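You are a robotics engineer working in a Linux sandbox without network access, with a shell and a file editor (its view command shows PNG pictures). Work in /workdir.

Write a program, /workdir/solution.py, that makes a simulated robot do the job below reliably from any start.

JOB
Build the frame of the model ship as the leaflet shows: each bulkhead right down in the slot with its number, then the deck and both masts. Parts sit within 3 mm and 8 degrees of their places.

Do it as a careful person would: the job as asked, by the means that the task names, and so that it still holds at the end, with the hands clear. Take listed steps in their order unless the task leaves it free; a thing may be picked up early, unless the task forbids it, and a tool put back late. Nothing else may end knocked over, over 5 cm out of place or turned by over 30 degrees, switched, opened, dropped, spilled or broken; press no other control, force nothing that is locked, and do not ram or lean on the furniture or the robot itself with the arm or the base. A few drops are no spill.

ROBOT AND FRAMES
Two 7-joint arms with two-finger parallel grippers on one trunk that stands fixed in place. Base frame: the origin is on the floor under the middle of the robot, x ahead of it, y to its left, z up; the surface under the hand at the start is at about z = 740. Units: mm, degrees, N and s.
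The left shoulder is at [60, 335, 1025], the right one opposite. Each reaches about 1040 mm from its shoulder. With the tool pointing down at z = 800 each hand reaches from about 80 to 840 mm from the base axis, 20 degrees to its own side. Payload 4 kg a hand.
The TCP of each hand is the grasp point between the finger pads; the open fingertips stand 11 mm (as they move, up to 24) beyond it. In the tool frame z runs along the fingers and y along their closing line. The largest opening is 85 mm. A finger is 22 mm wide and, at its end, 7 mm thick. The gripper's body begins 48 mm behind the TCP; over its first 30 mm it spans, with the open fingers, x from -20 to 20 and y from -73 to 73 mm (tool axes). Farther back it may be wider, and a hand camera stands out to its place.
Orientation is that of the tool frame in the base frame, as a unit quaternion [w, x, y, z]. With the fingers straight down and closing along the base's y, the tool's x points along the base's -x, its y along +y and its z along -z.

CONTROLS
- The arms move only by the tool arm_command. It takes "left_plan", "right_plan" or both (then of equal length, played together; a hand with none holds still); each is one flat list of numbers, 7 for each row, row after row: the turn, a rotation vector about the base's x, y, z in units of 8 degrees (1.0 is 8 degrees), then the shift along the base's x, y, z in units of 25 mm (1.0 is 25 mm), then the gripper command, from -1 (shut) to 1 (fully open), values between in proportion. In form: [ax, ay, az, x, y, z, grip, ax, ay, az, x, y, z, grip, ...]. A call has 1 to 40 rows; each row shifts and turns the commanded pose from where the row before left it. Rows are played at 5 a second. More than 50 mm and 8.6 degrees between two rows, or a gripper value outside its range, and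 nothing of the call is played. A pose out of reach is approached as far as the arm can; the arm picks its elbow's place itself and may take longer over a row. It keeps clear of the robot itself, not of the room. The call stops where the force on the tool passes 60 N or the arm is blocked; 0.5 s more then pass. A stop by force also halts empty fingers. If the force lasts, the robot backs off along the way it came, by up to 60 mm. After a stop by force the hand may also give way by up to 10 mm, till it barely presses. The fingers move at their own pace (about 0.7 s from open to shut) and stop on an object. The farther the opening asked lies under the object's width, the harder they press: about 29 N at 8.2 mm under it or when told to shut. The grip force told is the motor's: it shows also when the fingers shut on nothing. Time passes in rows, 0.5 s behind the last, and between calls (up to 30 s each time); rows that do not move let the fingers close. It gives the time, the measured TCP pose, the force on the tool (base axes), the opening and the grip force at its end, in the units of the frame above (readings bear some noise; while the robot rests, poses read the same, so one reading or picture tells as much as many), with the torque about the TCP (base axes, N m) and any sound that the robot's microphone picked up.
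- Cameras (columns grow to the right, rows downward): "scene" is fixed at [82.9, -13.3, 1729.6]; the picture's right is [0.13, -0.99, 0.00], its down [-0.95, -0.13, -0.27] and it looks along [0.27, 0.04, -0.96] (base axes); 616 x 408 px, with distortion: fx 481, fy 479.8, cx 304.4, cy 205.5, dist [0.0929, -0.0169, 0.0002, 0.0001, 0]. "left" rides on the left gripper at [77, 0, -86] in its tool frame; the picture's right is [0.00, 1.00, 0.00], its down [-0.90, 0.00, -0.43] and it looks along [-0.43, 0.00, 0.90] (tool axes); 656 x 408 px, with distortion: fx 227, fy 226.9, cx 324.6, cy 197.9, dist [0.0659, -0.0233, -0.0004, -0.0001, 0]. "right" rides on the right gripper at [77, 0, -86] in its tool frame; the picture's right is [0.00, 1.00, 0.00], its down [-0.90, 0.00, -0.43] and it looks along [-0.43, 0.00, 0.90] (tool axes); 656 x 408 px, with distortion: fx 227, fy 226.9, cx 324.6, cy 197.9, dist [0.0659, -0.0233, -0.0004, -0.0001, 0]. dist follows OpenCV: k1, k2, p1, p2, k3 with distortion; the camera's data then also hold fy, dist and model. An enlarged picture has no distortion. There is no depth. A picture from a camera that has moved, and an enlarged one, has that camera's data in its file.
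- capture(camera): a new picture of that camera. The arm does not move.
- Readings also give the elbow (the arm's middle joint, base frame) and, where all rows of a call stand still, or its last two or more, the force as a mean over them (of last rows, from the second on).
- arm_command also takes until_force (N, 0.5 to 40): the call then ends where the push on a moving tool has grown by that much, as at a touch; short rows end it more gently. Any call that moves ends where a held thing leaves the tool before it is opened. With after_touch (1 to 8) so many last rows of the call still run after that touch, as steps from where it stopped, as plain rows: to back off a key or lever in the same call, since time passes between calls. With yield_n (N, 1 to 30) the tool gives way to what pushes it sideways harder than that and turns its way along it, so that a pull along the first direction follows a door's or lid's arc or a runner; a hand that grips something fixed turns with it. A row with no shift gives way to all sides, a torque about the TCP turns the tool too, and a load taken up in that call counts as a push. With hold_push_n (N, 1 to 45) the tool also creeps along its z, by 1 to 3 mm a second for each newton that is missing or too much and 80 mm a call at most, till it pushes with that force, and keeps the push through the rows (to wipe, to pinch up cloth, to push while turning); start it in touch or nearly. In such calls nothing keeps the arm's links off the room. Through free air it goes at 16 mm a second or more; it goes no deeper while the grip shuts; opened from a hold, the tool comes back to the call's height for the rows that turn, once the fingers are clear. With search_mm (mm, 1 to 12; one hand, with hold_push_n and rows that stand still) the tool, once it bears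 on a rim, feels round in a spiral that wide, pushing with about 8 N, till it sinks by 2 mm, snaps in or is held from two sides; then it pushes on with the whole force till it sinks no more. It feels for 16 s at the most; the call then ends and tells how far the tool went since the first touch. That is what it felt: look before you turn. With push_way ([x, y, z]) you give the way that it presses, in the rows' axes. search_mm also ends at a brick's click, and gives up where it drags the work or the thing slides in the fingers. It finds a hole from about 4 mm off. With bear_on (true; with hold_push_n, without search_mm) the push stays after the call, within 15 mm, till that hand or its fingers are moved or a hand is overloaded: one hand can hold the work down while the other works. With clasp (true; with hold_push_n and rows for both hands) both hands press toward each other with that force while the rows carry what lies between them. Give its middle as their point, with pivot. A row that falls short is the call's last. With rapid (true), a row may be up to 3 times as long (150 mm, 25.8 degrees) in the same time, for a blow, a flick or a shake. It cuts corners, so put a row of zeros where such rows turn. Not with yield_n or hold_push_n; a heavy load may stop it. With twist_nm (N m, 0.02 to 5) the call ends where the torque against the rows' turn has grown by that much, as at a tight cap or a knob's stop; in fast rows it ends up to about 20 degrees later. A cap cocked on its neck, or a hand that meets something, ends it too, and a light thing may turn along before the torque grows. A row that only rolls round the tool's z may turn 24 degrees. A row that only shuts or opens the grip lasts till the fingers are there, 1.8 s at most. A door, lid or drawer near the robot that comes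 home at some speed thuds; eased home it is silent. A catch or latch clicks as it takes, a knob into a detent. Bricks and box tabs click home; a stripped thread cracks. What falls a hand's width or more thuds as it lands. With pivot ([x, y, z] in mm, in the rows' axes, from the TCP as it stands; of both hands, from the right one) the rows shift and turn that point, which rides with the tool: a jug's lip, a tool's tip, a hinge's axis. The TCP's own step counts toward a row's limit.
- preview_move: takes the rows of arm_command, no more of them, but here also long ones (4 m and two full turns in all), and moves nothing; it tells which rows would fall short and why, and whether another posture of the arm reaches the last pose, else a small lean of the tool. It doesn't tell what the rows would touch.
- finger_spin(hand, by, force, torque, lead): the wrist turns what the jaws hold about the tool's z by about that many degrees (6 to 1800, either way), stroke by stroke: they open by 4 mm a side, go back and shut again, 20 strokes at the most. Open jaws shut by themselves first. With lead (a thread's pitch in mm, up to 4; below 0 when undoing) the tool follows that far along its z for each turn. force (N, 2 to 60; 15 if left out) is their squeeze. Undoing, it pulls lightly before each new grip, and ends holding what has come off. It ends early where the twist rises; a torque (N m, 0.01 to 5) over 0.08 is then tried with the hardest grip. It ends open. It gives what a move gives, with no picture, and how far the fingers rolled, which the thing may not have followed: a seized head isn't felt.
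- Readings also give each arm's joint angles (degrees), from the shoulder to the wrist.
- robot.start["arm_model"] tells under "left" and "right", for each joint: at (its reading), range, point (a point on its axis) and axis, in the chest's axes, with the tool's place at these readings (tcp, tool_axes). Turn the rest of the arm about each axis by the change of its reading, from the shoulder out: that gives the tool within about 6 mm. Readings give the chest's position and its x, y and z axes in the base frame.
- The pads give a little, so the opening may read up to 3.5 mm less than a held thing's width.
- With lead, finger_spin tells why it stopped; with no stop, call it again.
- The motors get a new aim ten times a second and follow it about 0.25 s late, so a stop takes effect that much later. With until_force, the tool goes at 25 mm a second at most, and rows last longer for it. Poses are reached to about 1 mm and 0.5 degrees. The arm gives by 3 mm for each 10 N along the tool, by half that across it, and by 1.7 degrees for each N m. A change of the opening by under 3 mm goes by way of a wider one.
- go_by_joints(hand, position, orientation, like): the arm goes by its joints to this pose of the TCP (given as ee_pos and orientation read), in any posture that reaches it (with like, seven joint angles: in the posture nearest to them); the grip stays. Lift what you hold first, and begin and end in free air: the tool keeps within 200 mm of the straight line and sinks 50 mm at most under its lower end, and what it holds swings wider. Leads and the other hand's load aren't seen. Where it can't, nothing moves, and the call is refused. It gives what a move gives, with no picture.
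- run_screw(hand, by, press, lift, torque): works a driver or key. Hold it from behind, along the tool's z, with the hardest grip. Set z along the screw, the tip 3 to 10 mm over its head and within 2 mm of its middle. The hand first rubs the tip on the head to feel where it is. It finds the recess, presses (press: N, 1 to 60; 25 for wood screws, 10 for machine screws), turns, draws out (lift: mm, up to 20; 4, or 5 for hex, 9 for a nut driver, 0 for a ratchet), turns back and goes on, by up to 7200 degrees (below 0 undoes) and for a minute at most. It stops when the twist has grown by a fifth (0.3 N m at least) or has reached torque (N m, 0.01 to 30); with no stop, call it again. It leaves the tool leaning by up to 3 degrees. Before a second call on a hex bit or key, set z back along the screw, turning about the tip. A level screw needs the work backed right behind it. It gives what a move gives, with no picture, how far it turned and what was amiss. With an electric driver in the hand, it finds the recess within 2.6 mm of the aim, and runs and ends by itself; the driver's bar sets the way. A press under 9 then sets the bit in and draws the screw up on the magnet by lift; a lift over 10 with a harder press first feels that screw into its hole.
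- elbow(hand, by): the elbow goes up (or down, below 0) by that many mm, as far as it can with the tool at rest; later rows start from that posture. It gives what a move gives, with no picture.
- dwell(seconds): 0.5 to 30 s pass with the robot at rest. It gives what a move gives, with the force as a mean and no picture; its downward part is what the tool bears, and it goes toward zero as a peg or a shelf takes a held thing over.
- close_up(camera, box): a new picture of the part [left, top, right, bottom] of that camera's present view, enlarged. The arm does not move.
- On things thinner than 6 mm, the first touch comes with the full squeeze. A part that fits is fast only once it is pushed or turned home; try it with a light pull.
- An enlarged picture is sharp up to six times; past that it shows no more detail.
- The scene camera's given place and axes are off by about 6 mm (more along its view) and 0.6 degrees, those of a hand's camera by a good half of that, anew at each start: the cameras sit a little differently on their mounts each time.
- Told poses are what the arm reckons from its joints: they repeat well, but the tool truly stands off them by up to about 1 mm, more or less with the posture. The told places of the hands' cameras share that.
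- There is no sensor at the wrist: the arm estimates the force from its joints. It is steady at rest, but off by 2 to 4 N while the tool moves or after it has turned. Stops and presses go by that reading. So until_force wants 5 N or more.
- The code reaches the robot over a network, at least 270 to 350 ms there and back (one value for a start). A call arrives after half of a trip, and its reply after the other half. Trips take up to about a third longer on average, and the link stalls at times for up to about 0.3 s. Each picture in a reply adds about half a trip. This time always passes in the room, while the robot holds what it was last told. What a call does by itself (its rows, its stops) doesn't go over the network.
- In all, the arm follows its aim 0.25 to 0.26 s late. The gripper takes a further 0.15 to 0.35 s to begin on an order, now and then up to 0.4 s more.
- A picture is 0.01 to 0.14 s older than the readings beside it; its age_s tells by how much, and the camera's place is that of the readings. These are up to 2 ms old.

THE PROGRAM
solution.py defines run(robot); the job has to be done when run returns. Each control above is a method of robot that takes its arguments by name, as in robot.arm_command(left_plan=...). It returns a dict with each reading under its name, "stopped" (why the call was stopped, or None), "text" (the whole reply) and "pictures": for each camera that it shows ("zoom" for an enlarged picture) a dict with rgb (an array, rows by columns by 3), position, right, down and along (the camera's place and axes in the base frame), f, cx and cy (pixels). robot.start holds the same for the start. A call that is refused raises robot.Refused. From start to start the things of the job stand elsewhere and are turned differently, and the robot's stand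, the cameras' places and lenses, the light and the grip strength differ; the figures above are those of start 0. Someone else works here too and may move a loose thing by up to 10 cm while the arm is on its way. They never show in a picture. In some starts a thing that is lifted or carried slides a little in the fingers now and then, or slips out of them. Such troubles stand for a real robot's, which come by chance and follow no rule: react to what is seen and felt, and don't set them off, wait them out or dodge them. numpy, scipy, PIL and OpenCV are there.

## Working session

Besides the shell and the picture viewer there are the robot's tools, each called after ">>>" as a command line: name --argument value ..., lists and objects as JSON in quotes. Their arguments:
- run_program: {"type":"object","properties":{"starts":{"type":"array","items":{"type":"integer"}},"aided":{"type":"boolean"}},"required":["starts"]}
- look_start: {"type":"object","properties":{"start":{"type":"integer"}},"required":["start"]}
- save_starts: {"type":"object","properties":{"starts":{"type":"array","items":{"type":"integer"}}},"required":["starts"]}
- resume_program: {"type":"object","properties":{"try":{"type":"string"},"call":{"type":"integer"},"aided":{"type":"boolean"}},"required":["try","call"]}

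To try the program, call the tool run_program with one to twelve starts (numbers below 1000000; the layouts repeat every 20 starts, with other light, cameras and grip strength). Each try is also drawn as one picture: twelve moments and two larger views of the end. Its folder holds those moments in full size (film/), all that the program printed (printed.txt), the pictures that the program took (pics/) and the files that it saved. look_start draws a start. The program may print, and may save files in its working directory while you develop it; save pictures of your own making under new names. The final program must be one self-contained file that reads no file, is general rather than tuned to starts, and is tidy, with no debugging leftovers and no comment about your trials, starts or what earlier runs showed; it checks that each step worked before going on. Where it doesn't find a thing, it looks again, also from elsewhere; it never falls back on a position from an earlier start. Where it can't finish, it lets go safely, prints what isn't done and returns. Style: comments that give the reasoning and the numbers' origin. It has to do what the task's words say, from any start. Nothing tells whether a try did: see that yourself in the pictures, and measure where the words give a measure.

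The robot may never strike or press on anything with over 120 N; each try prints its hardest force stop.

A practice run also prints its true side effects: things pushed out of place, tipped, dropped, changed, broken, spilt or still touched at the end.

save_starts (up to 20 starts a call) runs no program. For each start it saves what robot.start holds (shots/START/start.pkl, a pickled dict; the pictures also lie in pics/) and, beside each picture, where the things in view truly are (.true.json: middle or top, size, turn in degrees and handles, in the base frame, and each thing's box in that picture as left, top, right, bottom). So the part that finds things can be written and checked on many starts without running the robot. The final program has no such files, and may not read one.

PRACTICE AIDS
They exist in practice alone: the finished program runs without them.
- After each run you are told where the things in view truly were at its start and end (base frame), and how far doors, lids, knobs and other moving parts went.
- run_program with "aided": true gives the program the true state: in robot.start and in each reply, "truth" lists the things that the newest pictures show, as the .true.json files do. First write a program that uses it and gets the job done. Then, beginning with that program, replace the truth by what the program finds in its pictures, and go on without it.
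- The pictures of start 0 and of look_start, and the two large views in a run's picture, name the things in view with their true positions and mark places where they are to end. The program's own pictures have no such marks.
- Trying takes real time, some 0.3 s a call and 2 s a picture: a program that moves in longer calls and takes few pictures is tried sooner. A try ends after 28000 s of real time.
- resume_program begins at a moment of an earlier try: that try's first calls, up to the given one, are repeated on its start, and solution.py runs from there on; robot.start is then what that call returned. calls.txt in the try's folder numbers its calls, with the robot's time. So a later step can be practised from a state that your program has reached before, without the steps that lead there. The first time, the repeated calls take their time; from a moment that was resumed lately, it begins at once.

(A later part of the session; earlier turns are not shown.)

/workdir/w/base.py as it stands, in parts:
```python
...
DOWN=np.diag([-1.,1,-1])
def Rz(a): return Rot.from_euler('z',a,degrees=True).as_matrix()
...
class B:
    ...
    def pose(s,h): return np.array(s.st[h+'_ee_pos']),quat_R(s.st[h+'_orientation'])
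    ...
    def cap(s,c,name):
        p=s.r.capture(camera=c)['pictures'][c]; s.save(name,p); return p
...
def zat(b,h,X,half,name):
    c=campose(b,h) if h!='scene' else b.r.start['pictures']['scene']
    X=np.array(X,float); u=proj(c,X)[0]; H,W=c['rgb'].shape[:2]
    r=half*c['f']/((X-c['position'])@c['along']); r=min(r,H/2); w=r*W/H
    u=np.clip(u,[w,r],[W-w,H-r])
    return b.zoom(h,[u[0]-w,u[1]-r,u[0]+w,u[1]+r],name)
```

View /workdir/w/a.png

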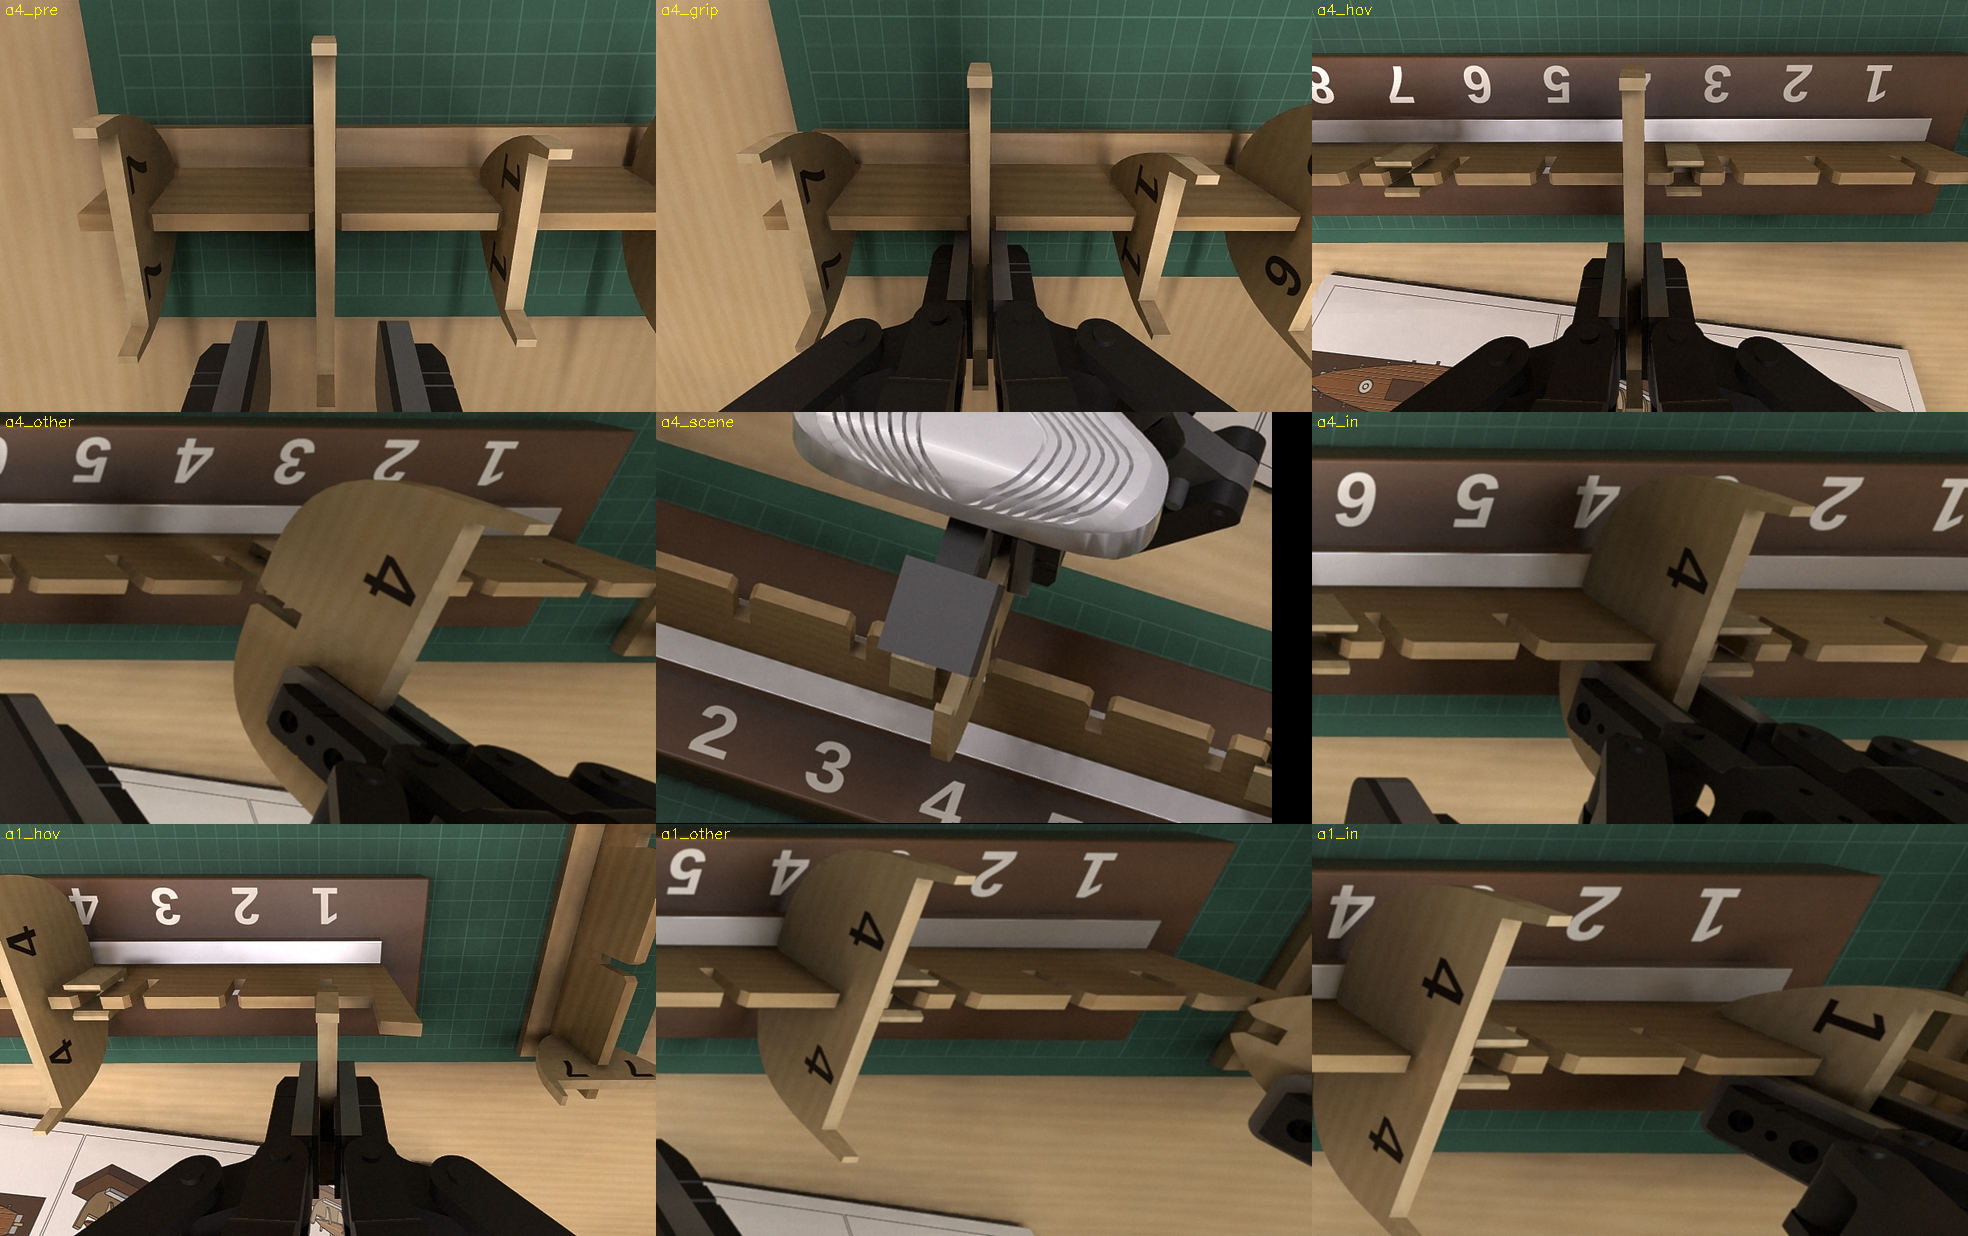

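```bash
cd /workdir; cat w/base.py > solution.py; cat >> solution.py <<'EOF'
W={1:52,2:72,3:86,4:96,5:90,6:78,7:62,8:44}
class C(B):
    def __init__(s,r):
        B.__init__(s,r); s.cmd={h:s.pose(h) for h in('left','right')}
    def path(s,h,wps,g=None,**kw):
        if g is not None: s.g[h]=g/42.5-1
        rows=[]; p0,R0=s.cmd[h]; ps=p0
        for p,R,step in wps:
            p=np.array(p,float)
            rv=np.degrees(Rot.from_matrix(R@R0.T).as_rotvec()); d=p-p0
            n=int(max(1,np.ceil(np.linalg.norm(d)/step),np.ceil(np.linalg.norm(rv)/8.3)))
            rows+=[list(rv/n/8)+list(d/n/25)+[s.g[h]]]*n; p0,R0=p,R
        s.st=s.r.arm_command(**{h+'_plan':[float(v) for r in rows for v in r]},**kw)
        if s.st['stopped']:
            m,Rm=s.pose(h)
            if len(wps)==1 and 'until_force' in kw:
                u=(p0-ps)/np.linalg.norm(p0-ps); p0=ps+u*((m-ps)@u)
            else: p0,R0=m,Rm
        s.cmd[h]=(p0,R0)
        ex=[l for l in s.st['text'].split('\n') if not l.startswith(('left','right','t:','chest','truth'))]
        print(s.st['t'],h,np.round(p0,1),'err',np.round(s.pose(h)[0]-p0,1),s.st[h+'_wrist_force'],s.st[h+'_grip_width'],s.st[h+'_grip_force'],'j7',s.st[h+'_joint angles'][6],ex)
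def run(robot):
    b=C(robot)
    T=robot.start['truth']
    K=np.array([t for t in T if t['name']=='keel'][0]['centre']); K[2]=751
    P=lambda x,y,z:K+[x,y,z]
    last=[T]
    def tr(h):
        for t in b.st['truth']:
            if t['name'] in [u['name'] for u in T] and not any(t['centre']==u['centre'] and t['yaw']==u['yaw'] for u in last[0]):
                p,R=b.pose(h)
                print('      T',t['name'],np.array(t['centre'])-K,t['size'],t['yaw'],t['tilt'],'inhand',np.round(R.T@(np.array(t['centre'])-p),1))
        last[0]=b.st['truth']
    def go(h,w,**kw): b.path(h,w,**kw); tr(h)
    def grip(h,g): b.grip(h,g); tr(h)
    park={'left':P(-60,270,200),'right':P(-60,-270,200)}
    for h in park: go(h,[(park[h],DOWN,45)])
    for n in range(1,9):
        c=np.array([t for t in T if t['name']=='bulkhead' and t['size'][1]==W[n]][0]['centre'])
        sg=1 if c[1]>K[1] else -1; h='left' if sg>0 else 'right'
        print('== bulkhead',n,h)
        R=Rz(90*sg)@DOWN
        off=19 if W[n]>60 else 16
        g=np.array([c[0],c[1]+off*sg,811-22+24])
        go(h,[(g+[0,0,110],R,45),(g+[0,0,40],R,40),(g,R,15)],g=25)
        grip(h,0)
        s=P(off,171-38*n,80)
        go(h,[(g+[0,0,45],R,15),(g+[0,0,110],R,35)])
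        go(h,[(s+[0,0,90],DOWN,40),(s+[0,0,45],DOWN,25)])
        go(h,[(s+[0,0,-4],DOWN,5)],until_force=10)
        grip(h,13)
        go(h,[(s+[0,0,40],DOWN,20),(s+[0,0,110],DOWN,40),(park[h],Rz(45*sg)@DOWN,45)])
    print('== deck'); h='left'
    c=np.array([t for t in b.st['truth'] if t['name']=='deck'][0]['centre'])
    g=np.array([c[0],c[1]-10,762+2+21])
    go(h,[(g+[0,0,170],DOWN,45),(g+[0,0,30],DOWN,40),(g,DOWN,10)],g=62)
    grip(h,0)
    s=P(0,-16,g[2]-759+78)
    go(h,[(g+[0,0,110],DOWN,25)])
    go(h,[(s+[0,0,40],DOWN,30),(s+[0,0,20],DOWN,10)])
    b.cap(h,'deck_hov')
    go(h,[(s+[0,0,-4],DOWN,5)],until_force=8)
    grip(h,62)
    go(h,[(s+[0,0,60],DOWN,30)])
    b.cap(h,'deck_in')
    go(h,[(park[h],DOWN,45)])
    for h,name,L,y in(('right','short mast',108,-76),('left','tall mast',135,38)):
        print('==',name)
        c=np.array([t for t in T if t['name']==name][0]['centre'])
        g=np.array([c[0],c[1],751+L+24-15])
        go(h,[([c[0],c[1],960],DOWN,45),(g,DOWN,15)],g=25)
        grip(h,0)
        zat(b,h,g+[0,0,-60],70,name[:4]+'_grip')
        s=P(0,y,81+L+9)
        go(h,[(g+[0,0,40],DOWN,15),(g+[0,0,110],DOWN,35)])
        go(h,[(s+[0,0,30],DOWN,40),(s+[0,0,5],DOWN,15)])
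        zat(b,h,P(0,y,85),30,name[:4]+'_hov')
        go(h,[(s+[0,0,-50],DOWN,5)],until_force=8)
        grip(h,25)
        go(h,[(s+[0,0,30],DOWN,30),(park[h]+[0,0,50],DOWN,45)])
    zat(b,'scene',P(0,0,90),140,'end')
EOF
cp solution.py w/aided1.py
```

```text
(no output)
```

>>> run_program --starts '[0,1,2,3,7,12]' --aided true

```text
start 0: the program ran to its end; ended at 215 s after 87 calls; force stops 0; side effects: none; picture: runs/005_start0/film.png
truly, at the start (base frame, mm): bulkhead middle [385.0, 268.0, 796.0], turned 0.0 degrees; bulkhead middle [489.0, -268.0, 794.0], turned 0.0 degrees; bulkhead middle [333.0, -268.0, 793.0], turned 0.0 degrees; bulkhead middle [437.0, 268.0, 792.0], turned 0.0 degrees; bulkhead middle [437.0, -268.0, 793.0], turned 0.0 degrees; bulkhead middle [333.0, 268.0, 793.0], turned 0.0 degrees; bulkhead middle [489.0, 268.0, 794.0], turned 0.0 degrees; bulkhead middle [385.0, -268.0, 796.0], turned 0.0 degrees; deck middle [303.0, -1.0, 768.0], turned -90.0 degrees; tall mast middle [265.0, 215.0, 819.0], turned -90.0 degrees; short mast middle [265.0, -215.0, 805.0], turned -90.0 degrees; keel middle [443.0, 0.0, 798.0], turned -90.0 degrees; ship leaflet middle [657.0, 39.0, 873.0], turned -94.0 degrees; ship project board middle [375.0, 0.0, 770.0], turned -90.0 degrees
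truly, at the end (base frame, mm): bulkhead middle [443.0, 133.0, 814.0], turned -90.0 degrees; bulkhead middle [443.0, 95.0, 812.0], turned 90.0 degrees; bulkhead middle [443.0, 57.0, 811.0], turned 90.0 degrees; bulkhead middle [443.0, 19.0, 810.0], turned -90.0 degrees; bulkhead middle [442.0, -19.0, 811.0], turned 90.0 degrees; bulkhead middle [443.0, -57.0, 811.0], turned -90.0 degrees; bulkhead middle [443.0, -95.0, 812.0], turned -90.0 degrees; bulkhead middle [443.0, -133.0, 814.0], turned 90.0 degrees; deck middle [443.0, -7.0, 838.0], turned -90.0 degrees; tall mast middle [445.0, 35.0, 869.0], turned -90.0 degrees; short mast middle [443.0, -76.0, 855.0], turned -90.0 degrees; keel middle [443.0, 0.0, 798.0], turned -90.0 degrees; ship project board middle [375.0, 0.0, 770.0], turned -90.0 degrees; ship leaflet middle [657.0, 39.0, 873.0], turned -94.0 degrees; red tape gun middle [619.0, -556.0, 769.0], turned 10.0 degrees
 None
173.9 left [443. -16. 915.] err [ 0.   0.5 -0.2] [-1.6, 0.7, -2.1] 62.8 0.1 j7 112.6 []
176.9 left [383. 270. 951.] err [-1.4  0.7  0. ] [-1.1, -1.6, -1.5] 62.8 0.0 j7 147.9 []
== short mast
180.4 right [ 265. -215.  868.] err [-2.2  1.  -0.3] [0.0, 0.3, 0.6] 25.0 0.0 j7 117.0 []
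right grip 0 [262.8, -214.1, 867.7] [-0.1, 0.4, 1.4] 7.4 28.4 None
      T short mast [-179. -214.   54.] [20.0, 20.0, 108.0] -90.0 0 inhand [-1.3  0.2 62.7]
185.1 right [ 265. -215.  978.] err [-2.   1.  -0.3] [1.1, -1.3, -2.3] 7.4 28.7 j7 129.5 []
      T short mast [-179. -214.  164.] [20.0, 20.0, 108.0] -90.0 0 inhand [-1.1  0.1 62.7]
188.0 right [443. -76. 954.] err [-1.9  1.1  0.1] [0.0, -0.3, 0.2] 7.4 28.9 j7 115.7 []
      T short mast [ -1. -75. 141.] [20.0, 20.0, 108.0] -90.0 0 inhand [-1.   0.  62.1]
191.3 right [443.  -76.  917.5] err [-1.1  1.   0. ] [-0.6, -2.2, 0.8] 7.4 29.2 j7 113.7 ["stopped in row 9 (right hand): the force on the tool changed by as much as was asked; the commanded pose now lies on the row's line, as far along as the tool got"]
      T short mast [  0. -75. 104.] [20.0, 20.0, 108.0] -90.0 1 inhand [-1.1  0.1 62.5]
right grip 25 [441.9, -75.0, 917.5] [-0.6, -1.9, 0.4] 25.7 0.0 None
      T short mast [  0. -76. 104.] [20.0, 20.0, 108.0] -90.0 0 inhand [-1.1 -0.9 62.5]
195.7 right [ 383. -270. 1001.] err [-2.1  0.6 -0.1] [-0.1, 0.6, -2.0] 25.7 0.1 j7 144.0 []
== tall mast
198.3 left [265. 215. 895.] err [-1.  -0.7 -0.5] [-1.6, -0.3, 0.9] 24.6 0.0 j7 131.5 []
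left grip 0 [264.2, 214.5, 894.7] [-1.1, 0.3, 0.7] 7.4 29.1 None
202.9 left [ 265.  215. 1005.] err [-0.7 -0.3  0.3] [-0.5, -0.5, -1.5] 7.4 28.3 j7 168.0 []
      T tall mast [-178.  215.  178.] [20.0, 20.0, 135.0] -90.0 0 inhand [-0.5  0.5 76.3]
205.9 left [443.  38. 981.] err [-1.  -0.5 -1. ] [-1.6, -1.3, 0.7] 7.4 29.0 j7 119.7 []
      T tall mast [ -1.  38. 153.] [20.0, 20.0, 135.0] -90.0 0 inhand [ 0.   0.7 76. ]
209.3 left [443.   38.  944.5] err [-0.3 -0.1  0. ] [0.4, 2.0, 1.2] 7.4 28.4 j7 118.1 ["stopped in row 10 (left hand): the force on the tool changed by as much as was asked; the commanded pose now lies on the row's line, as far along as the tool got"]
      T tall mast [  0.  38. 118.] [20.0, 20.0, 135.0] -90.0 0 inhand [-0.3  0.3 75.5]
left grip 25 [442.0, 37.8, 944.6] [1.0, 1.4, -0.5] 25.7 0.0 None
      T tall mast [  2.  35. 118.] [20.0, 20.0, 135.0] -90.0 4 inhand [-3.  -2.6 75.6]
214.1 left [ 383.  270. 1001.] err [-1.4 -0.3  0.5] [-0.1, 0.8, -1.4] 25.7 0.1 j7 156.6 []

start 1: the program ran to its end; ended at 212 s after 87 calls; force stops 0; side effects: none; picture: runs/005_start1/film.png
truly, at the start (base frame, mm): bulkhead middle [435.0, 268.0, 796.0], turned 0.0 degrees; bulkhead middle [539.0, -268.0, 794.0], turned 0.0 degrees; bulkhead middle [383.0, -268.0, 793.0], turned 0.0 degrees; bulkhead middle [487.0, 268.0, 792.0], turned 0.0 degrees; bulkhead middle [487.0, -268.0, 793.0], turned 0.0 degrees; bulkhead middle [383.0, 268.0, 793.0], turned 0.0 degrees; bulkhead middle [539.0, 268.0, 794.0], turned 0.0 degrees; bulkhead middle [435.0, -268.0, 796.0], turned 0.0 degrees; deck middle [353.0, -1.0, 768.0], turned -90.0 degrees; tall mast middle [315.0, 215.0, 819.0], turned -90.0 degrees; short mast middle [315.0, -215.0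, 805.0], turned -90.0 degrees; keel middle [493.0, 0.0, 798.0], turned -90.0 degrees; ship project board middle [425.0, 0.0, 770.0], turned -90.0 degrees; ship leaflet middle [711.0, -77.0, 873.0], turned -89.0 degrees; red tape gun middle [669.0, -556.0, 769.0], turned 10.0 degrees
truly, at the end (base frame, mm): bulkhead middle [493.0, 133.0, 814.0], turned -90.0 degrees; bulkhead middle [492.0, 95.0, 812.0], turned 90.0 degrees; bulkhead middle [492.0, 57.0, 811.0], turned 90.0 degrees; bulkhead middle [492.0, 19.0, 810.0], turned -90.0 degrees; bulkhead middle [492.0, -19.0, 811.0], turned 90.0 degrees; bulkhead middle [492.0, -57.0, 811.0], turned -90.0 degrees; bulkhead middle [492.0, -95.0, 812.0], turned -90.0 degrees; bulkhead middle [492.0, -133.0, 814.0], turned 89.0 degrees; deck middle [493.0, -6.0, 838.0], turned -90.0 degrees; tall mast middle [492.0, 38.0, 869.0], turned -90.0 degrees; short mast middle [492.0, -76.0, 855.0], turned -90.0 degrees; keel middle [492.0, 0.0, 798.0], turned -90.0 degrees; ship project board middle [424.0, 0.0, 770.0], turned -90.0 degrees; ship leaflet middle [711.0, -77.0, 873.0], turned -89.0 degrees; red tape gun middle [669.0, -556.0, 769.0], turned 10.0 degrees
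45.2 []
== short mast
178.9 right [ 315. -215.  868.] err [-2.5  1.4 -0.2] [-0.1, 0.7, 0.7] 24.8 0.1 j7 105.4 []
right grip 0 [312.4, -213.9, 868.0] [0.0, 0.4, 0.4] 7.6 19.8 None
      T short mast [-179. -214.   54.] [20.0, 20.0, 108.0] -90.0 0 inhand [-1.3  0.  63. ]
183.0 right [ 315. -215.  978.] err [-3.2  1.3  0.2] [-0.3, 0.9, -0.4] 7.6 19.6 j7 118.6 []
      T short mast [-180. -214.  164.] [20.0, 20.0, 108.0] -90.0 0 inhand [-0.9 -0.2 63.2]
185.4 right [493. -76. 954.] err [-2.6  1.7  0.5] [-0.5, 0.0, -1.3] 7.6 19.6 j7 116.3 []
      T short mast [ -1. -75. 141.] [20.0, 20.0, 108.0] -90.0 0 inhand [-1.3 -0.6 62.5]
188.7 right [493.  -76.  917.1] err [-1.9  1.5  0. ] [1.6, 1.2, 2.1] 7.6 19.8 j7 114.0 ["stopped in row 9 (right hand): the force on the tool changed by as much as was asked; the commanded pose now lies on the row's line, as far along as the tool got"]
      T deck [ 0. -6. 87.] [313.0, 85.0, 18.0] -90.0 0 inhand [-1.6 68.8 78.8]
      T short mast [ -1. -75. 105.] [20.0, 20.0, 108.0] -90.0 1 inhand [-0.7 -0.3 61.1]
right grip 25 [491.1, -74.4, 917.1] [1.7, 1.5, 1.3] 24.4 0.0 None
      T short mast [ -1. -76. 104.] [20.0, 20.0, 108.0] -90.0 0 inhand [-0.7 -1.4 62.1]
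193.6 right [ 433. -270. 1001.] err [-1.1  1.3  0.1] [1.5, 2.2, 1.2] 24.4 0.0 j7 134.0 []
      T red tape gun [ 176. -556.   18.] [307.0, 125.0, 58.0] 10.0 0 inhand [-236.6 -286.4  233.7]
== tall mast
196.9 left [315. 215. 895.] err [-1.4  0.4 -0.4] [-1.3, -0.2, 1.3] 24.8 0.0 j7 129.4 []
left grip 0 [313.6, 215.4, 894.7] [-1.3, -0.5, 1.1] 7.6 20.3 None
200.9 left [ 315.  215. 1005.] err [-1.3  0.5 -0.4] [-0.5, 0.6, 1.7] 7.6 19.5 j7 154.6 []
      T tall mast [-179.  215.  178.] [20.0, 20.0, 135.0] -90.0 0 inhand [-0.4 -0.5 75.6]
203.8 left [493.  38. 981.] err [-1.   0.2 -0.8] [-0.9, 0.4, 2.1] 7.6 20.3 j7 122.3 []
      T tall mast [  0.  38. 153.] [20.0, 20.0, 135.0] -90.0 0 inhand [-1.2 -0.2 76.2]
207.2 left [493.   38.  944.5] err [-0.4  0.4  0. ] [-0.6, -1.0, -1.7] 7.6 20.0 j7 121.0 ["stopped in row 10 (left hand): the force on the tool changed by as much as was asked; the commanded pose now lies on the row's line, as far along as the tool got"]
      T tall mast [  0.  38. 120.] [20.0, 20.0, 135.0] -90.0 0 inhand [-0.5 -0.4 73.5]
left grip 25 [491.6, 38.3, 944.8] [0.1, -0.8, -1.3] 24.4 0.1 None
      T tall mast [ -1.  38. 118.] [20.0, 20.0, 135.0] -90.0 0 inhand [-0.6 -0.3 75.8]
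211.6 left [ 433.  270. 1001.] err [-1.8  1.   0.5] [0.4, -1.0, -1.6] 24.4 0.0 j7 149.1 []

start 2: the program ran to its end; ended at 208 s after 87 calls; force stops 0; side effects: none; picture: runs/005_start2/film.png
truly, at the start (base frame, mm): bulkhead middle [385.0, 268.0, 796.0], turned 0.0 degrees; bulkhead middle [489.0, -268.0, 794.0], turned 0.0 degrees; bulkhead middle [333.0, -268.0, 793.0], turned 0.0 degrees; bulkhead middle [437.0, 268.0, 792.0], turned 0.0 degrees; bulkhead middle [437.0, -268.0, 793.0], turned 0.0 degrees; bulkhead middle [333.0, 268.0, 793.0], turned 0.0 degrees; bulkhead middle [489.0, 268.0, 794.0], turned 0.0 degrees; bulkhead middle [385.0, -268.0, 796.0], turned 0.0 degrees; deck middle [303.0, -1.0, 768.0], turned -90.0 degrees; tall mast middle [265.0, 215.0, 819.0], turned -90.0 degrees; short mast middle [265.0, -215.0, 805.0], turned -90.0 degrees; ship leaflet middle [684.0, 19.0, 873.0], turned -86.0 degrees; keel middle [443.0, 0.0, 798.0], turned -90.0 degrees; ship project board middle [375.0, 0.0, 770.0], turned -90.0 degrees; red tape gun middle [619.0, -556.0, 769.0], turned 10.0 degrees
truly, at the end (base frame, mm): bulkhead middle [442.0, 133.0, 814.0], turned -90.0 degrees; bulkhead middle [442.0, 95.0, 812.0], turned 90.0 degrees; bulkhead middle [442.0, 57.0, 811.0], turned 90.0 degrees; bulkhead middle [442.0, 19.0, 810.0], turned -90.0 degrees; bulkhead middle [441.0, -19.0, 811.0], turned 90.0 degrees; bulkhead middle [441.0, -57.0, 811.0], turned -90.0 degrees; bulkhead middle [441.0, -95.0, 812.0], turned -90.0 degrees; bulkhead middle [441.0, -133.0, 814.0], turned 89.0 degrees; deck middle [442.0, -7.0, 838.0], turned -90.0 degrees; tall mast middle [441.0, 38.0, 869.0], turned -90.0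 degrees; short mast middle [441.0, -76.0, 855.0], turned -90.0 degrees; keel middle [442.0, 0.0, 798.0], turned -90.0 degrees; ship project board middle [374.0, 0.0, 770.0], turned -90.0 degrees; ship leaflet middle [684.0, 19.0, 873.0], turned -86.0 degrees; red tape gun middle [619.0, -556.0, 769.0], turned 10.0 degrees
 -0.5] 25.0 0.1 j7 103.1 []
right grip 0 [261.5, -214.0, 868.7] [0.9, 0.0, 0.0] 7.4 31.5 None
178.6 right [ 265. -215.  978.] err [-3.1  1.3  0.5] [1.1, 0.0, -2.2] 7.4 31.7 j7 114.4 []
      T short mast [-180. -214.  164.] [20.0, 20.0, 108.0] -90.0 0 inhand [-1.4 -0.3 63.5]
181.0 right [443. -76. 954.] err [-2.8  1.4 -0.3] [0.2, -0.2, -1.0] 7.4 32.0 j7 112.1 []
      T short mast [ -2. -75. 139.] [20.0, 20.0, 108.0] -90.0 0 inhand [-1.1 -0.4 63.7]
184.2 right [443.  -76.  918.6] err [-2.9  1.5  0. ] [-0.2, -0.8, 1.0] 7.4 31.5 j7 110.1 ["stopped in row 9 (right hand): the force on the tool changed by as much as was asked; the commanded pose now lies on the row's line, as far along as the tool got"]
      T bulkhead [ -2. -57.  60.] [5.0, 78.0, 59.0] -90.0 0 inhand [ -1.3  17.5 107.6]
      T bulkhead [ -2. -95.  61.] [5.0, 62.0, 57.0] -90.0 0 inhand [ -1.3 -20.5 106.6]
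      T deck [-1. -7. 87.] [313.0, 85.0, 18.0] -90.0 0 inhand [-2.2 67.5 80.6]
      T short mast [ -2. -75. 104.] [20.0, 20.0, 108.0] -90.0 1 inhand [-1.2 -0.5 63.6]
right grip 25 [440.1, -74.5, 918.6] [-0.3, -0.3, 0.5] 25.4 0.0 None
      T short mast [ -2. -76. 104.] [20.0, 20.0, 108.0] -90.0 0 inhand [-1.2 -1.5 63.6]
188.5 right [ 383. -270. 1001.] err [-3.1  1.7 -0.2] [0.9, 0.3, 0.2] 25.4 0.1 j7 134.2 []
      T red tape gun [ 176. -556.   18.] [307.0, 125.0, 58.0] 10.0 0 inhand [-239.1 -288.2  231.2]
== tall mast
191.6 left [265. 215. 895.] err [-2.7 -0.1 -1.6] [2.4, -0.9, -0.8] 25.0 0.1 j7 130.0 []
left grip 0 [262.5, 215.1, 893.7] [3.2, -1.7, -1.1] 7.4 31.4 None
196.4 left [ 265.  215. 1005.] err [-2.5  0.1 -1.1] [2.5, -1.1, -0.9] 7.4 31.9 j7 170.4 []
      T tall mast [-179.  215.  178.] [20.0, 20.0, 135.0] -90.0 0 inhand [-1.2  0.3 74.9]
199.4 left [443.  38. 981.] err [-2.5  0.2 -1.6] [0.3, -1.2, -0.1] 7.4 31.7 j7 118.0 []
      T tall mast [ -1.  38. 153.] [20.0, 20.0, 135.0] -90.0 0 inhand [-1.2  0.2 75.4]
202.7 left [443.   38.  943.8] err [-2.2 -0.2  0. ] [1.0, 1.3, -2.1] 7.4 32.1 j7 116.3 ["stopped in row 10 (left hand): the force on the tool changed by as much as was asked; the commanded pose now lies on the row's line, as far along as the tool got"]
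      T tall mast [ -1.  38. 118.] [20.0, 20.0, 135.0] -90.0 0 inhand [-0.9  0.6 74.8]
left grip 25 [440.8, 37.8, 943.8] [1.1, 1.0, -2.7] 25.4 0.0 None
      T tall mast [ -2.  38. 118.] [20.0, 20.0, 135.0] -90.0 0 inhand [ 0.1  0.6 74.8]
207.0 left [ 383.  270. 1001.] err [-2.6 -0.3  0.5] [0.6, -0.7, -1.2] 25.4 0.1 j7 154.6 []

start 3: the program ran to its end; ended at 180 s after 87 calls; force stops 2, the hardest at 76 N; side effects: none; picture: runs/005_start3/film.png
truly, at the start (base frame, mm): bulkhead middle [435.0, 218.0, 796.0], turned 0.0 degrees; bulkhead middle [539.0, -318.0, 794.0], turned 0.0 degrees; bulkhead middle [383.0, -318.0, 793.0], turned 0.0 degrees; bulkhead middle [487.0, 218.0, 792.0], turned 0.0 degrees; bulkhead middle [487.0, -318.0, 793.0], turned 0.0 degrees; bulkhead middle [383.0, 218.0, 793.0], turned 0.0 degrees; bulkhead middle [539.0, 218.0, 794.0], turned 0.0 degrees; bulkhead middle [435.0, -318.0, 796.0], turned 0.0 degrees; deck middle [353.0, -51.0, 768.0], turned -90.0 degrees; tall mast middle [315.0, 165.0, 819.0], turned -90.0 degrees; short mast middle [315.0, -265.0, 805.0], turned -90.0 degrees; keel middle [493.0, -50.0, 798.0], turned -90.0 degrees; ship leaflet middle [701.0, -119.0, 873.0], turned -95.0 degrees; ship project board middle [425.0, -50.0, 770.0], turned -90.0 degrees
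truly, at the end (base frame, mm): bulkhead middle [493.0, 83.0, 814.0], turned -94.0 degrees; bulkhead middle [575.0, 5.0, 751.0], turned -180.0 degrees; bulkhead middle [383.0, -318.0, 793.0], turned 0.0 degrees; bulkhead middle [438.0, 39.0, 770.0], turned 0.0 degrees; bulkhead middle [487.0, -318.0, 793.0], turned 0.0 degrees; bulkhead middle [383.0, 218.0, 793.0], turned 0.0 degrees; bulkhead middle [539.0, 218.0, 794.0], turned 0.0 degrees; bulkhead middle [435.0, -318.0, 796.0], turned 0.0 degrees; deck middle [353.0, -51.0, 768.0], turned -90.0 degrees; tall mast middle [388.0, 23.0, 769.0], turned -135.0 degrees; short mast middle [315.0, -265.0, 805.0], turned -90.0 degrees; ship leaflet middle [701.0, -119.0, 873.0], turned -95.0 degrees; keel middle [493.0, -50.0, 798.0], turned -90.0 degrees; ship project board middle [425.0, -50.0, 770.0], turned -90.0 degrees
1 -11.4] [-7.8, 1.5, -15.9] 62.5 0.1 j7 124.9 ['stops so far: 2, the hardest at 76 N']
152.8 left [433. 220. 951.] err [-1.5  1.7  0.7] [-0.2, 1.9, 0.4] 62.5 0.1 j7 153.3 ['stops so far: 2, the hardest at 76 N']
== short mast
154.0 right [ 315. -265.  868.] err [261.1 242.4  87. ] [2.3, 0.8, -2.4] 24.8 0.1 j7 59.5 ['stops so far: 2, the hardest at 76 N']
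right grip 0 [575.4, -22.1, 954.4] [2.2, 0.4, -2.5] 0.0 21.9 None
157.2 right [ 315. -265.  978.] err [260.6 241.1  -3.2] [1.3, 0.2, -3.7] 0.0 21.6 j7 59.4 ['stops so far: 2, the hardest at 76 N']
158.3 right [ 493. -126.  954.] err [ 83.8 101.7  20.5] [0.0, 0.9, -2.3] 0.0 21.6 j7 59.8 ['stops so far: 2, the hardest at 76 N']
161.7 right [ 493. -126.  899.] err [ 83.9 101.8  20.1] [0.4, -0.4, 2.3] 0.0 21.6 j7 57.5 ['stops so far: 2, the hardest at 76 N']
right grip 25 [576.7, -23.9, 919.2] [0.2, -0.1, 2.1] 24.8 0.0 None
164.7 right [ 433. -320. 1001.] err [143.4 294.4 -10.8] [1.0, 1.1, 1.4] 24.8 0.1 j7 60.4 ['stops so far: 2, the hardest at 76 N']
== tall mast
167.1 left [315. 165. 895.] err [-1.   1.6  0.2] [0.9, 1.8, 1.1] 25.2 0.1 j7 135.3 ['stops so far: 2, the hardest at 76 N']
left grip 0 [314.1, 166.8, 895.2] [0.7, 1.4, 1.4] 7.6 27.1 None
      T tall mast [-178.  216.   68.] [20.0, 20.0, 135.0] -87.0 1 inhand [-1.7  0.9 76.2]
170.9 left [ 315.  165. 1005.] err [-1.   2.1  0.3] [0.1, 2.3, 0.0] 7.6 26.8 j7 146.8 ['stops so far: 2, the hardest at 76 N']
      T tall mast [-178.  216.  178.] [20.0, 20.0, 135.0] -87.0 1 inhand [-1.8  0.7 76.3]
173.5 left [493. -12. 981.] err [-4.  -0.5  4.5] [-9.2, 7.0, 7.0] 7.6 26.5 j7 127.1 ['stops so far: 2, the hardest at 76 N']
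      T tall mast [  1.  35. 158.] [20.0, 20.0, 135.0] -87.0 4 inhand [-1.8  1.  76.7]
175.2 left [493.  -12.  983.4] err [-2.5 -0.8  0. ] [1.5, -0.4, -2.1] 7.6 26.9 j7 126.9 ['stops so far: 2, the hardest at 76 N', "stopped in row 2 (left hand): the force on the tool changed by as much as was asked; the commanded pose now lies on the row's line, as far along as the tool got"]
      T tall mast [  3.  34. 156.] [20.0, 20.0, 135.0] -87.0 5 inhand [-1.7  0.7 76.6]
left grip 25 [490.2, -12.3, 983.5] [1.6, 0.2, -1.4] 25.6 0.1 None
      T tall mast [-104.   73.   18.] [20.0, 20.0, 135.0] -134.0 78 inhand [112.4  44.8 207. ]
179.0 left [ 433.  220. 1001.] err [-3.6  0.1  0.6] [0.4, -0.5, 1.8] 25.6 0.1 j7 155.7 ['stops so far: 2, the hardest at 76 N']
      T tall mast [-105.   73.   18.] [20.0, 20.0, 135.0] -135.0 78 inhand [  53.  -185.6  239.6]

start 7: the program ran to its end; ended at 210 s after 87 calls; force stops 0; side effects: none; picture: runs/005_start7/film.png
truly, at the start (base frame, mm): bulkhead middle [385.0, 368.0, 796.0], turned 0.0 degrees; bulkhead middle [489.0, -168.0, 794.0], turned 0.0 degrees; bulkhead middle [333.0, -168.0, 793.0], turned 0.0 degrees; bulkhead middle [437.0, 368.0, 792.0], turned 0.0 degrees; bulkhead middle [437.0, -168.0, 793.0], turned 0.0 degrees; bulkhead middle [333.0, 368.0, 793.0], turned 0.0 degrees; bulkhead middle [489.0, 368.0, 794.0], turned 0.0 degrees; bulkhead middle [385.0, -168.0, 796.0], turned 0.0 degrees; deck middle [303.0, 99.0, 768.0], turned -90.0 degrees; tall mast middle [265.0, 315.0, 819.0], turned -90.0 degrees; short mast middle [265.0, -115.0, 805.0], turned -90.0 degrees; keel middle [443.0, 100.0, 798.0], turned -90.0 degrees; ship project board middle [375.0, 100.0, 770.0], turned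 -90.0 degrees; ship leaflet middle [650.0, 4.0, 873.0], turned -94.0 degrees
truly, at the end (base frame, mm): bulkhead middle [443.0, 233.0, 814.0], turned -90.0 degrees; bulkhead middle [443.0, 195.0, 812.0], turned 90.0 degrees; bulkhead middle [443.0, 157.0, 811.0], turned 90.0 degrees; bulkhead middle [443.0, 119.0, 810.0], turned -90.0 degrees; bulkhead middle [443.0, 81.0, 811.0], turned 90.0 degrees; bulkhead middle [443.0, 43.0, 811.0], turned -90.0 degrees; bulkhead middle [443.0, 5.0, 812.0], turned -90.0 degrees; bulkhead middle [524.0, -32.0, 768.0], turned 81.0 degrees; deck middle [442.0, 93.0, 838.0], turned -90.0 degrees; tall mast middle [443.0, 138.0, 869.0], turned -90.0 degrees; short mast middle [485.0, -20.0, 798.0], turned 125.0 degrees; ship leaflet middle [650.0, 4.0, 873.0], turned -94.0 degrees; keel middle [443.0, 100.0, 798.0], turned -90.0 degrees; ship project board middle [375.0, 100.0, 770.0], turned -90.0 degrees; red tape gun middle [619.0, -456.0, 769.0], turned 10.0 degrees
   T short mast [-178. -213.  164.] [20.0, 20.0, 108.0] -89.0 0 inhand [ 0.1 -0.9 62.9]
185.0 right [443.  24. 954.] err [1.1 2.4 0.1] [-0.8, 0.3, 0.0] 7.7 22.9 j7 114.3 []
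      T short mast [  2. -74. 140.] [20.0, 20.0, 108.0] -89.0 0 inhand [-0.7 -0.9 63.1]
187.1 right [443.  24. 949.] err [1.1 2.7 0. ] [0.6, 0.2, 0.1] 7.7 22.9 j7 114.1 ["stopped in row 4 (right hand): the force on the tool changed by as much as was asked; the commanded pose now lies on the row's line, as far along as the tool got"]
      T short mast [  1. -73. 135.] [20.0, 20.0, 108.0] -89.0 1 inhand [ 0.4 -0.2 63. ]
right grip 25 [444.0, 26.6, 949.2] [0.8, -0.4, 0.1] 25.7 0.2 None
      T short mast [  1. -78. 135.] [20.0, 20.0, 108.0] -89.0 5 inhand [ 0.2 -5.1 63.2]
191.0 right [ 383. -170. 1001.] err [-0.2  2.3  0.1] [0.8, 1.8, -0.7] 25.7 0.1 j7 135.9 []
      T bulkhead [  81. -132.   17.] [5.0, 44.0, 54.0] 81.0 69 inhand [-138.7  134.9  235. ]
      T short mast [  42. -120.   47.] [20.0, 20.0, 108.0] 126.0 146 inhand [-99.8 146.9 204.9]
== tall mast
193.5 left [265. 315. 895.] err [-0.7 -0.8  0. ] [-1.0, -0.4, 1.4] 24.7 0.0 j7 134.9 []
left grip 0 [264.6, 314.2, 895.2] [-1.4, -0.4, 1.2] 7.7 22.8 None
      T tall mast [-178.  214.   68.] [20.0, 20.0, 135.0] -90.0 0 inhand [-0.2  0.1 76.2]
198.3 left [ 265.  315. 1005.] err [-1.2 -0.3 -0.2] [-2.0, 0.5, 1.2] 7.7 22.6 j7 137.9 []
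      T tall mast [-179.  215.  177.] [20.0, 20.0, 135.0] -90.0 0 inhand [ 0.1  0.6 76.8]
201.2 left [443. 138. 981.] err [-1.5 -1.  -1.3] [0.0, -1.0, 1.4] 7.7 22.9 j7 124.1 []
      T tall mast [ -1.  37. 152.] [20.0, 20.0, 135.0] -90.0 0 inhand [-0.2  0.3 76.7]
204.6 left [443.  138.  944.8] err [-0.8 -0.2  0. ] [-1.8, 1.1, -0.1] 7.7 22.8 j7 122.0 ["stopped in row 9 (left hand): the force on the tool changed by as much as was asked; the commanded pose now lies on the row's line, as far along as the tool got"]
      T bulkhead [  0. -95.  62.] [5.0, 62.0, 57.0] -90.0 1 inhand [  -0.8 -132.3  132.3]
      T deck [-1. -7. 87.] [313.0, 85.0, 18.0] -90.0 0 inhand [  0.3 -44.4 107. ]
      T tall mast [  0.  38. 118.] [20.0, 20.0, 135.0] -90.0 0 inhand [-0.6  0.5 75.8]
      T short mast [  42. -120.   47.] [20.0, 20.0, 108.0] 125.0 146 inhand [ -42.8 -157.1  147.5]
left grip 25 [442.2, 137.7, 944.8] [-1.0, 1.4, -0.6] 25.7 0.1 None
      T bulkhead [  0. -95.  61.] [5.0, 62.0, 57.0] -90.0 0 inhand [  -1.1 -132.2  133.3]
209.1 left [ 383.  370. 1001.] err [-1.7  0.4  0.1] [-1.6, 0.3, -0.8] 25.7 0.0 j7 159.6 []

start 12: the program ran to its end; ended at 210 s after 87 calls; force stops 0; side effects: none; picture: runs/005_start12/film.png
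truly, at the start (base frame, mm): bulkhead middle [485.0, 218.0, 796.0], turned 0.0 degrees; bulkhead middle [589.0, -318.0, 794.0], turned 0.0 degrees; bulkhead middle [433.0, -318.0, 793.0], turned 0.0 degrees; bulkhead middle [537.0, 218.0, 792.0], turned 0.0 degrees; bulkhead middle [537.0, -318.0, 793.0], turned 0.0 degrees; bulkhead middle [433.0, 218.0, 793.0], turned 0.0 degrees; bulkhead middle [589.0, 218.0, 794.0], turned 0.0 degrees; bulkhead middle [485.0, -318.0, 796.0], turned 0.0 degrees; deck middle [403.0, -51.0, 768.0], turned -90.0 degrees; tall mast middle [365.0, 165.0, 819.0], turned -90.0 degrees; short mast middle [365.0, -265.0, 805.0], turned -90.0 degrees; keel middle [543.0, -50.0, 798.0], turned -90.0 degrees; ship project board middle [475.0, -50.0, 770.0], turned -90.0 degrees; ship leaflet middle [777.0, -32.0, 873.0], turned -87.0 degrees
truly, at the end (base frame, mm): bulkhead middle [542.0, 83.0, 814.0], turned -90.0 degrees; bulkhead middle [542.0, 45.0, 812.0], turned 89.0 degrees; bulkhead middle [542.0, 7.0, 811.0], turned 90.0 degrees; bulkhead middle [542.0, -31.0, 810.0], turned -90.0 degrees; bulkhead middle [542.0, -69.0, 811.0], turned 90.0 degrees; bulkhead middle [637.0, -109.0, 775.0], turned -90.0 degrees; bulkhead middle [542.0, -145.0, 812.0], turned -90.0 degrees; bulkhead middle [542.0, -183.0, 814.0], turned 89.0 degrees; deck middle [542.0, -57.0, 838.0], turned -90.0 degrees; tall mast middle [542.0, -12.0, 869.0], turned -90.0 degrees; short mast middle [542.0, -126.0, 855.0], turned -90.0 degrees; keel middle [542.0, -50.0, 798.0], turned -90.0 degrees; ship project board middle [474.0, -50.0, 770.0], turned -90.0 degrees; ship leaflet middle [777.0, -32.0, 873.0], turned -87.0 degrees; red tape gun middle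 [719.0, -606.0, 769.0], turned 10.0 degrees
0.0 0 inhand [-1.4  9.6 19.3]
left grip 62 [541.6, -66.5, 857.3] [-0.8, -0.2, -0.2] 62.5 0.0 None
171.3 left [543. -66. 915.] err [-2.   0.1  2.2] [-1.5, -0.1, 0.4] 62.5 0.1 j7 128.8 []
174.7 left [483. 220. 951.] err [-1.8 -0.5  1. ] [-0.1, 0.2, -0.1] 62.5 0.2 j7 150.1 []
== short mast
178.2 right [ 365. -265.  868.] err [-2.6  1.2 -0.4] [3.6, -2.7, 0.8] 24.8 0.0 j7 122.2 []
right grip 0 [362.5, -263.9, 867.9] [3.7, -0.4, -1.1] 7.8 37.6 None
      T short mast [-180. -214.   54.] [20.0, 20.0, 108.0] -90.0 0 inhand [-0.4  0.  62.9]
182.3 right [ 365. -265.  978.] err [-3.1  1.   0. ] [2.0, -2.1, -1.8] 7.8 38.0 j7 135.5 []
      T short mast [-180. -215.  164.] [20.0, 20.0, 108.0] -90.0 0 inhand [-1.1 -1.  63. ]
184.7 right [ 543. -126.  954.] err [-2.3  1.3 -0.8] [4.0, -0.5, 0.5] 7.8 37.5 j7 127.3 []
      T short mast [ -1. -75. 140.] [20.0, 20.0, 108.0] -90.0 0 inhand [-1.2 -0.3 62.2]
188.0 right [ 543.  -126.   917.7] err [-2.1  1.1  0. ] [0.0, -1.7, 0.8] 7.8 37.8 j7 125.7 ["stopped in row 10 (right hand): the force on the tool changed by as much as was asked; the commanded pose now lies on the row's line, as far along as the tool got"]
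      T short mast [ -1. -76. 104.] [20.0, 20.0, 108.0] -90.0 0 inhand [-1.  -1.  62.7]
right grip 25 [540.8, -124.9, 917.7] [0.9, -1.6, -0.4] 25.2 0.1 None
192.1 right [ 483. -320. 1001.] err [-3.1  0.6  0.4] [0.4, -1.7, 1.3] 25.2 0.1 j7 146.8 []
== tall mast
195.3 left [365. 165. 895.] err [-1.5  0.6  1.2] [-1.8, 0.0, 0.1] 24.4 0.0 j7 133.7 []
left grip 0 [363.5, 165.5, 896.2] [-1.6, 0.0, 0.2] 7.8 37.9 None
199.7 left [ 365.  165. 1005.] err [-1.9  0.9  1.9] [0.3, 0.6, 0.5] 7.8 37.5 j7 143.2 []
      T tall mast [-179.  216.  178.] [20.0, 20.0, 135.0] -90.0 0 inhand [-0.4  0.4 77.9]
202.2 left [543. -12. 981.] err [-1.6  0.7  1.6] [-1.9, 0.5, 0.1] 7.8 38.0 j7 130.7 []
      T tall mast [ -1.  38. 154.] [20.0, 20.0, 135.0] -90.0 0 inhand [-0.1 -0.4 77.6]
205.6 left [543.  -12.  946.4] err [-1.5  0.4  0. ] [0.7, 0.6, 1.3] 7.8 37.9 j7 129.6 ["stopped in row 10 (left hand): the force on the tool changed by as much as was asked; the commanded pose now lies on the row's line, as far along as the tool got"]
      T deck [-1. -7. 87.] [313.0, 85.0, 18.0] -90.0 0 inhand [  0.2 -45.  108.6]
      T tall mast [ -1.  38. 118.] [20.0, 20.0, 135.0] -90.0 0 inhand [-0.  -0.1 77.4]
left grip 25 [541.5, -11.7, 946.4] [0.7, 0.3, 0.5] 25.2 0.0 None
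209.8 left [ 483.  220. 1001.] err [-2.6  0.9 -0.3] [1.3, -1.2, 0.7] 25.2 0.1 j7 150.5 []
```

```bash
cd /workdir; ls runs
```

```text
002_start4
003_start4
004_start4
005_start0
005_start1
005_start12
005_start2
005_start3
005_start7
```

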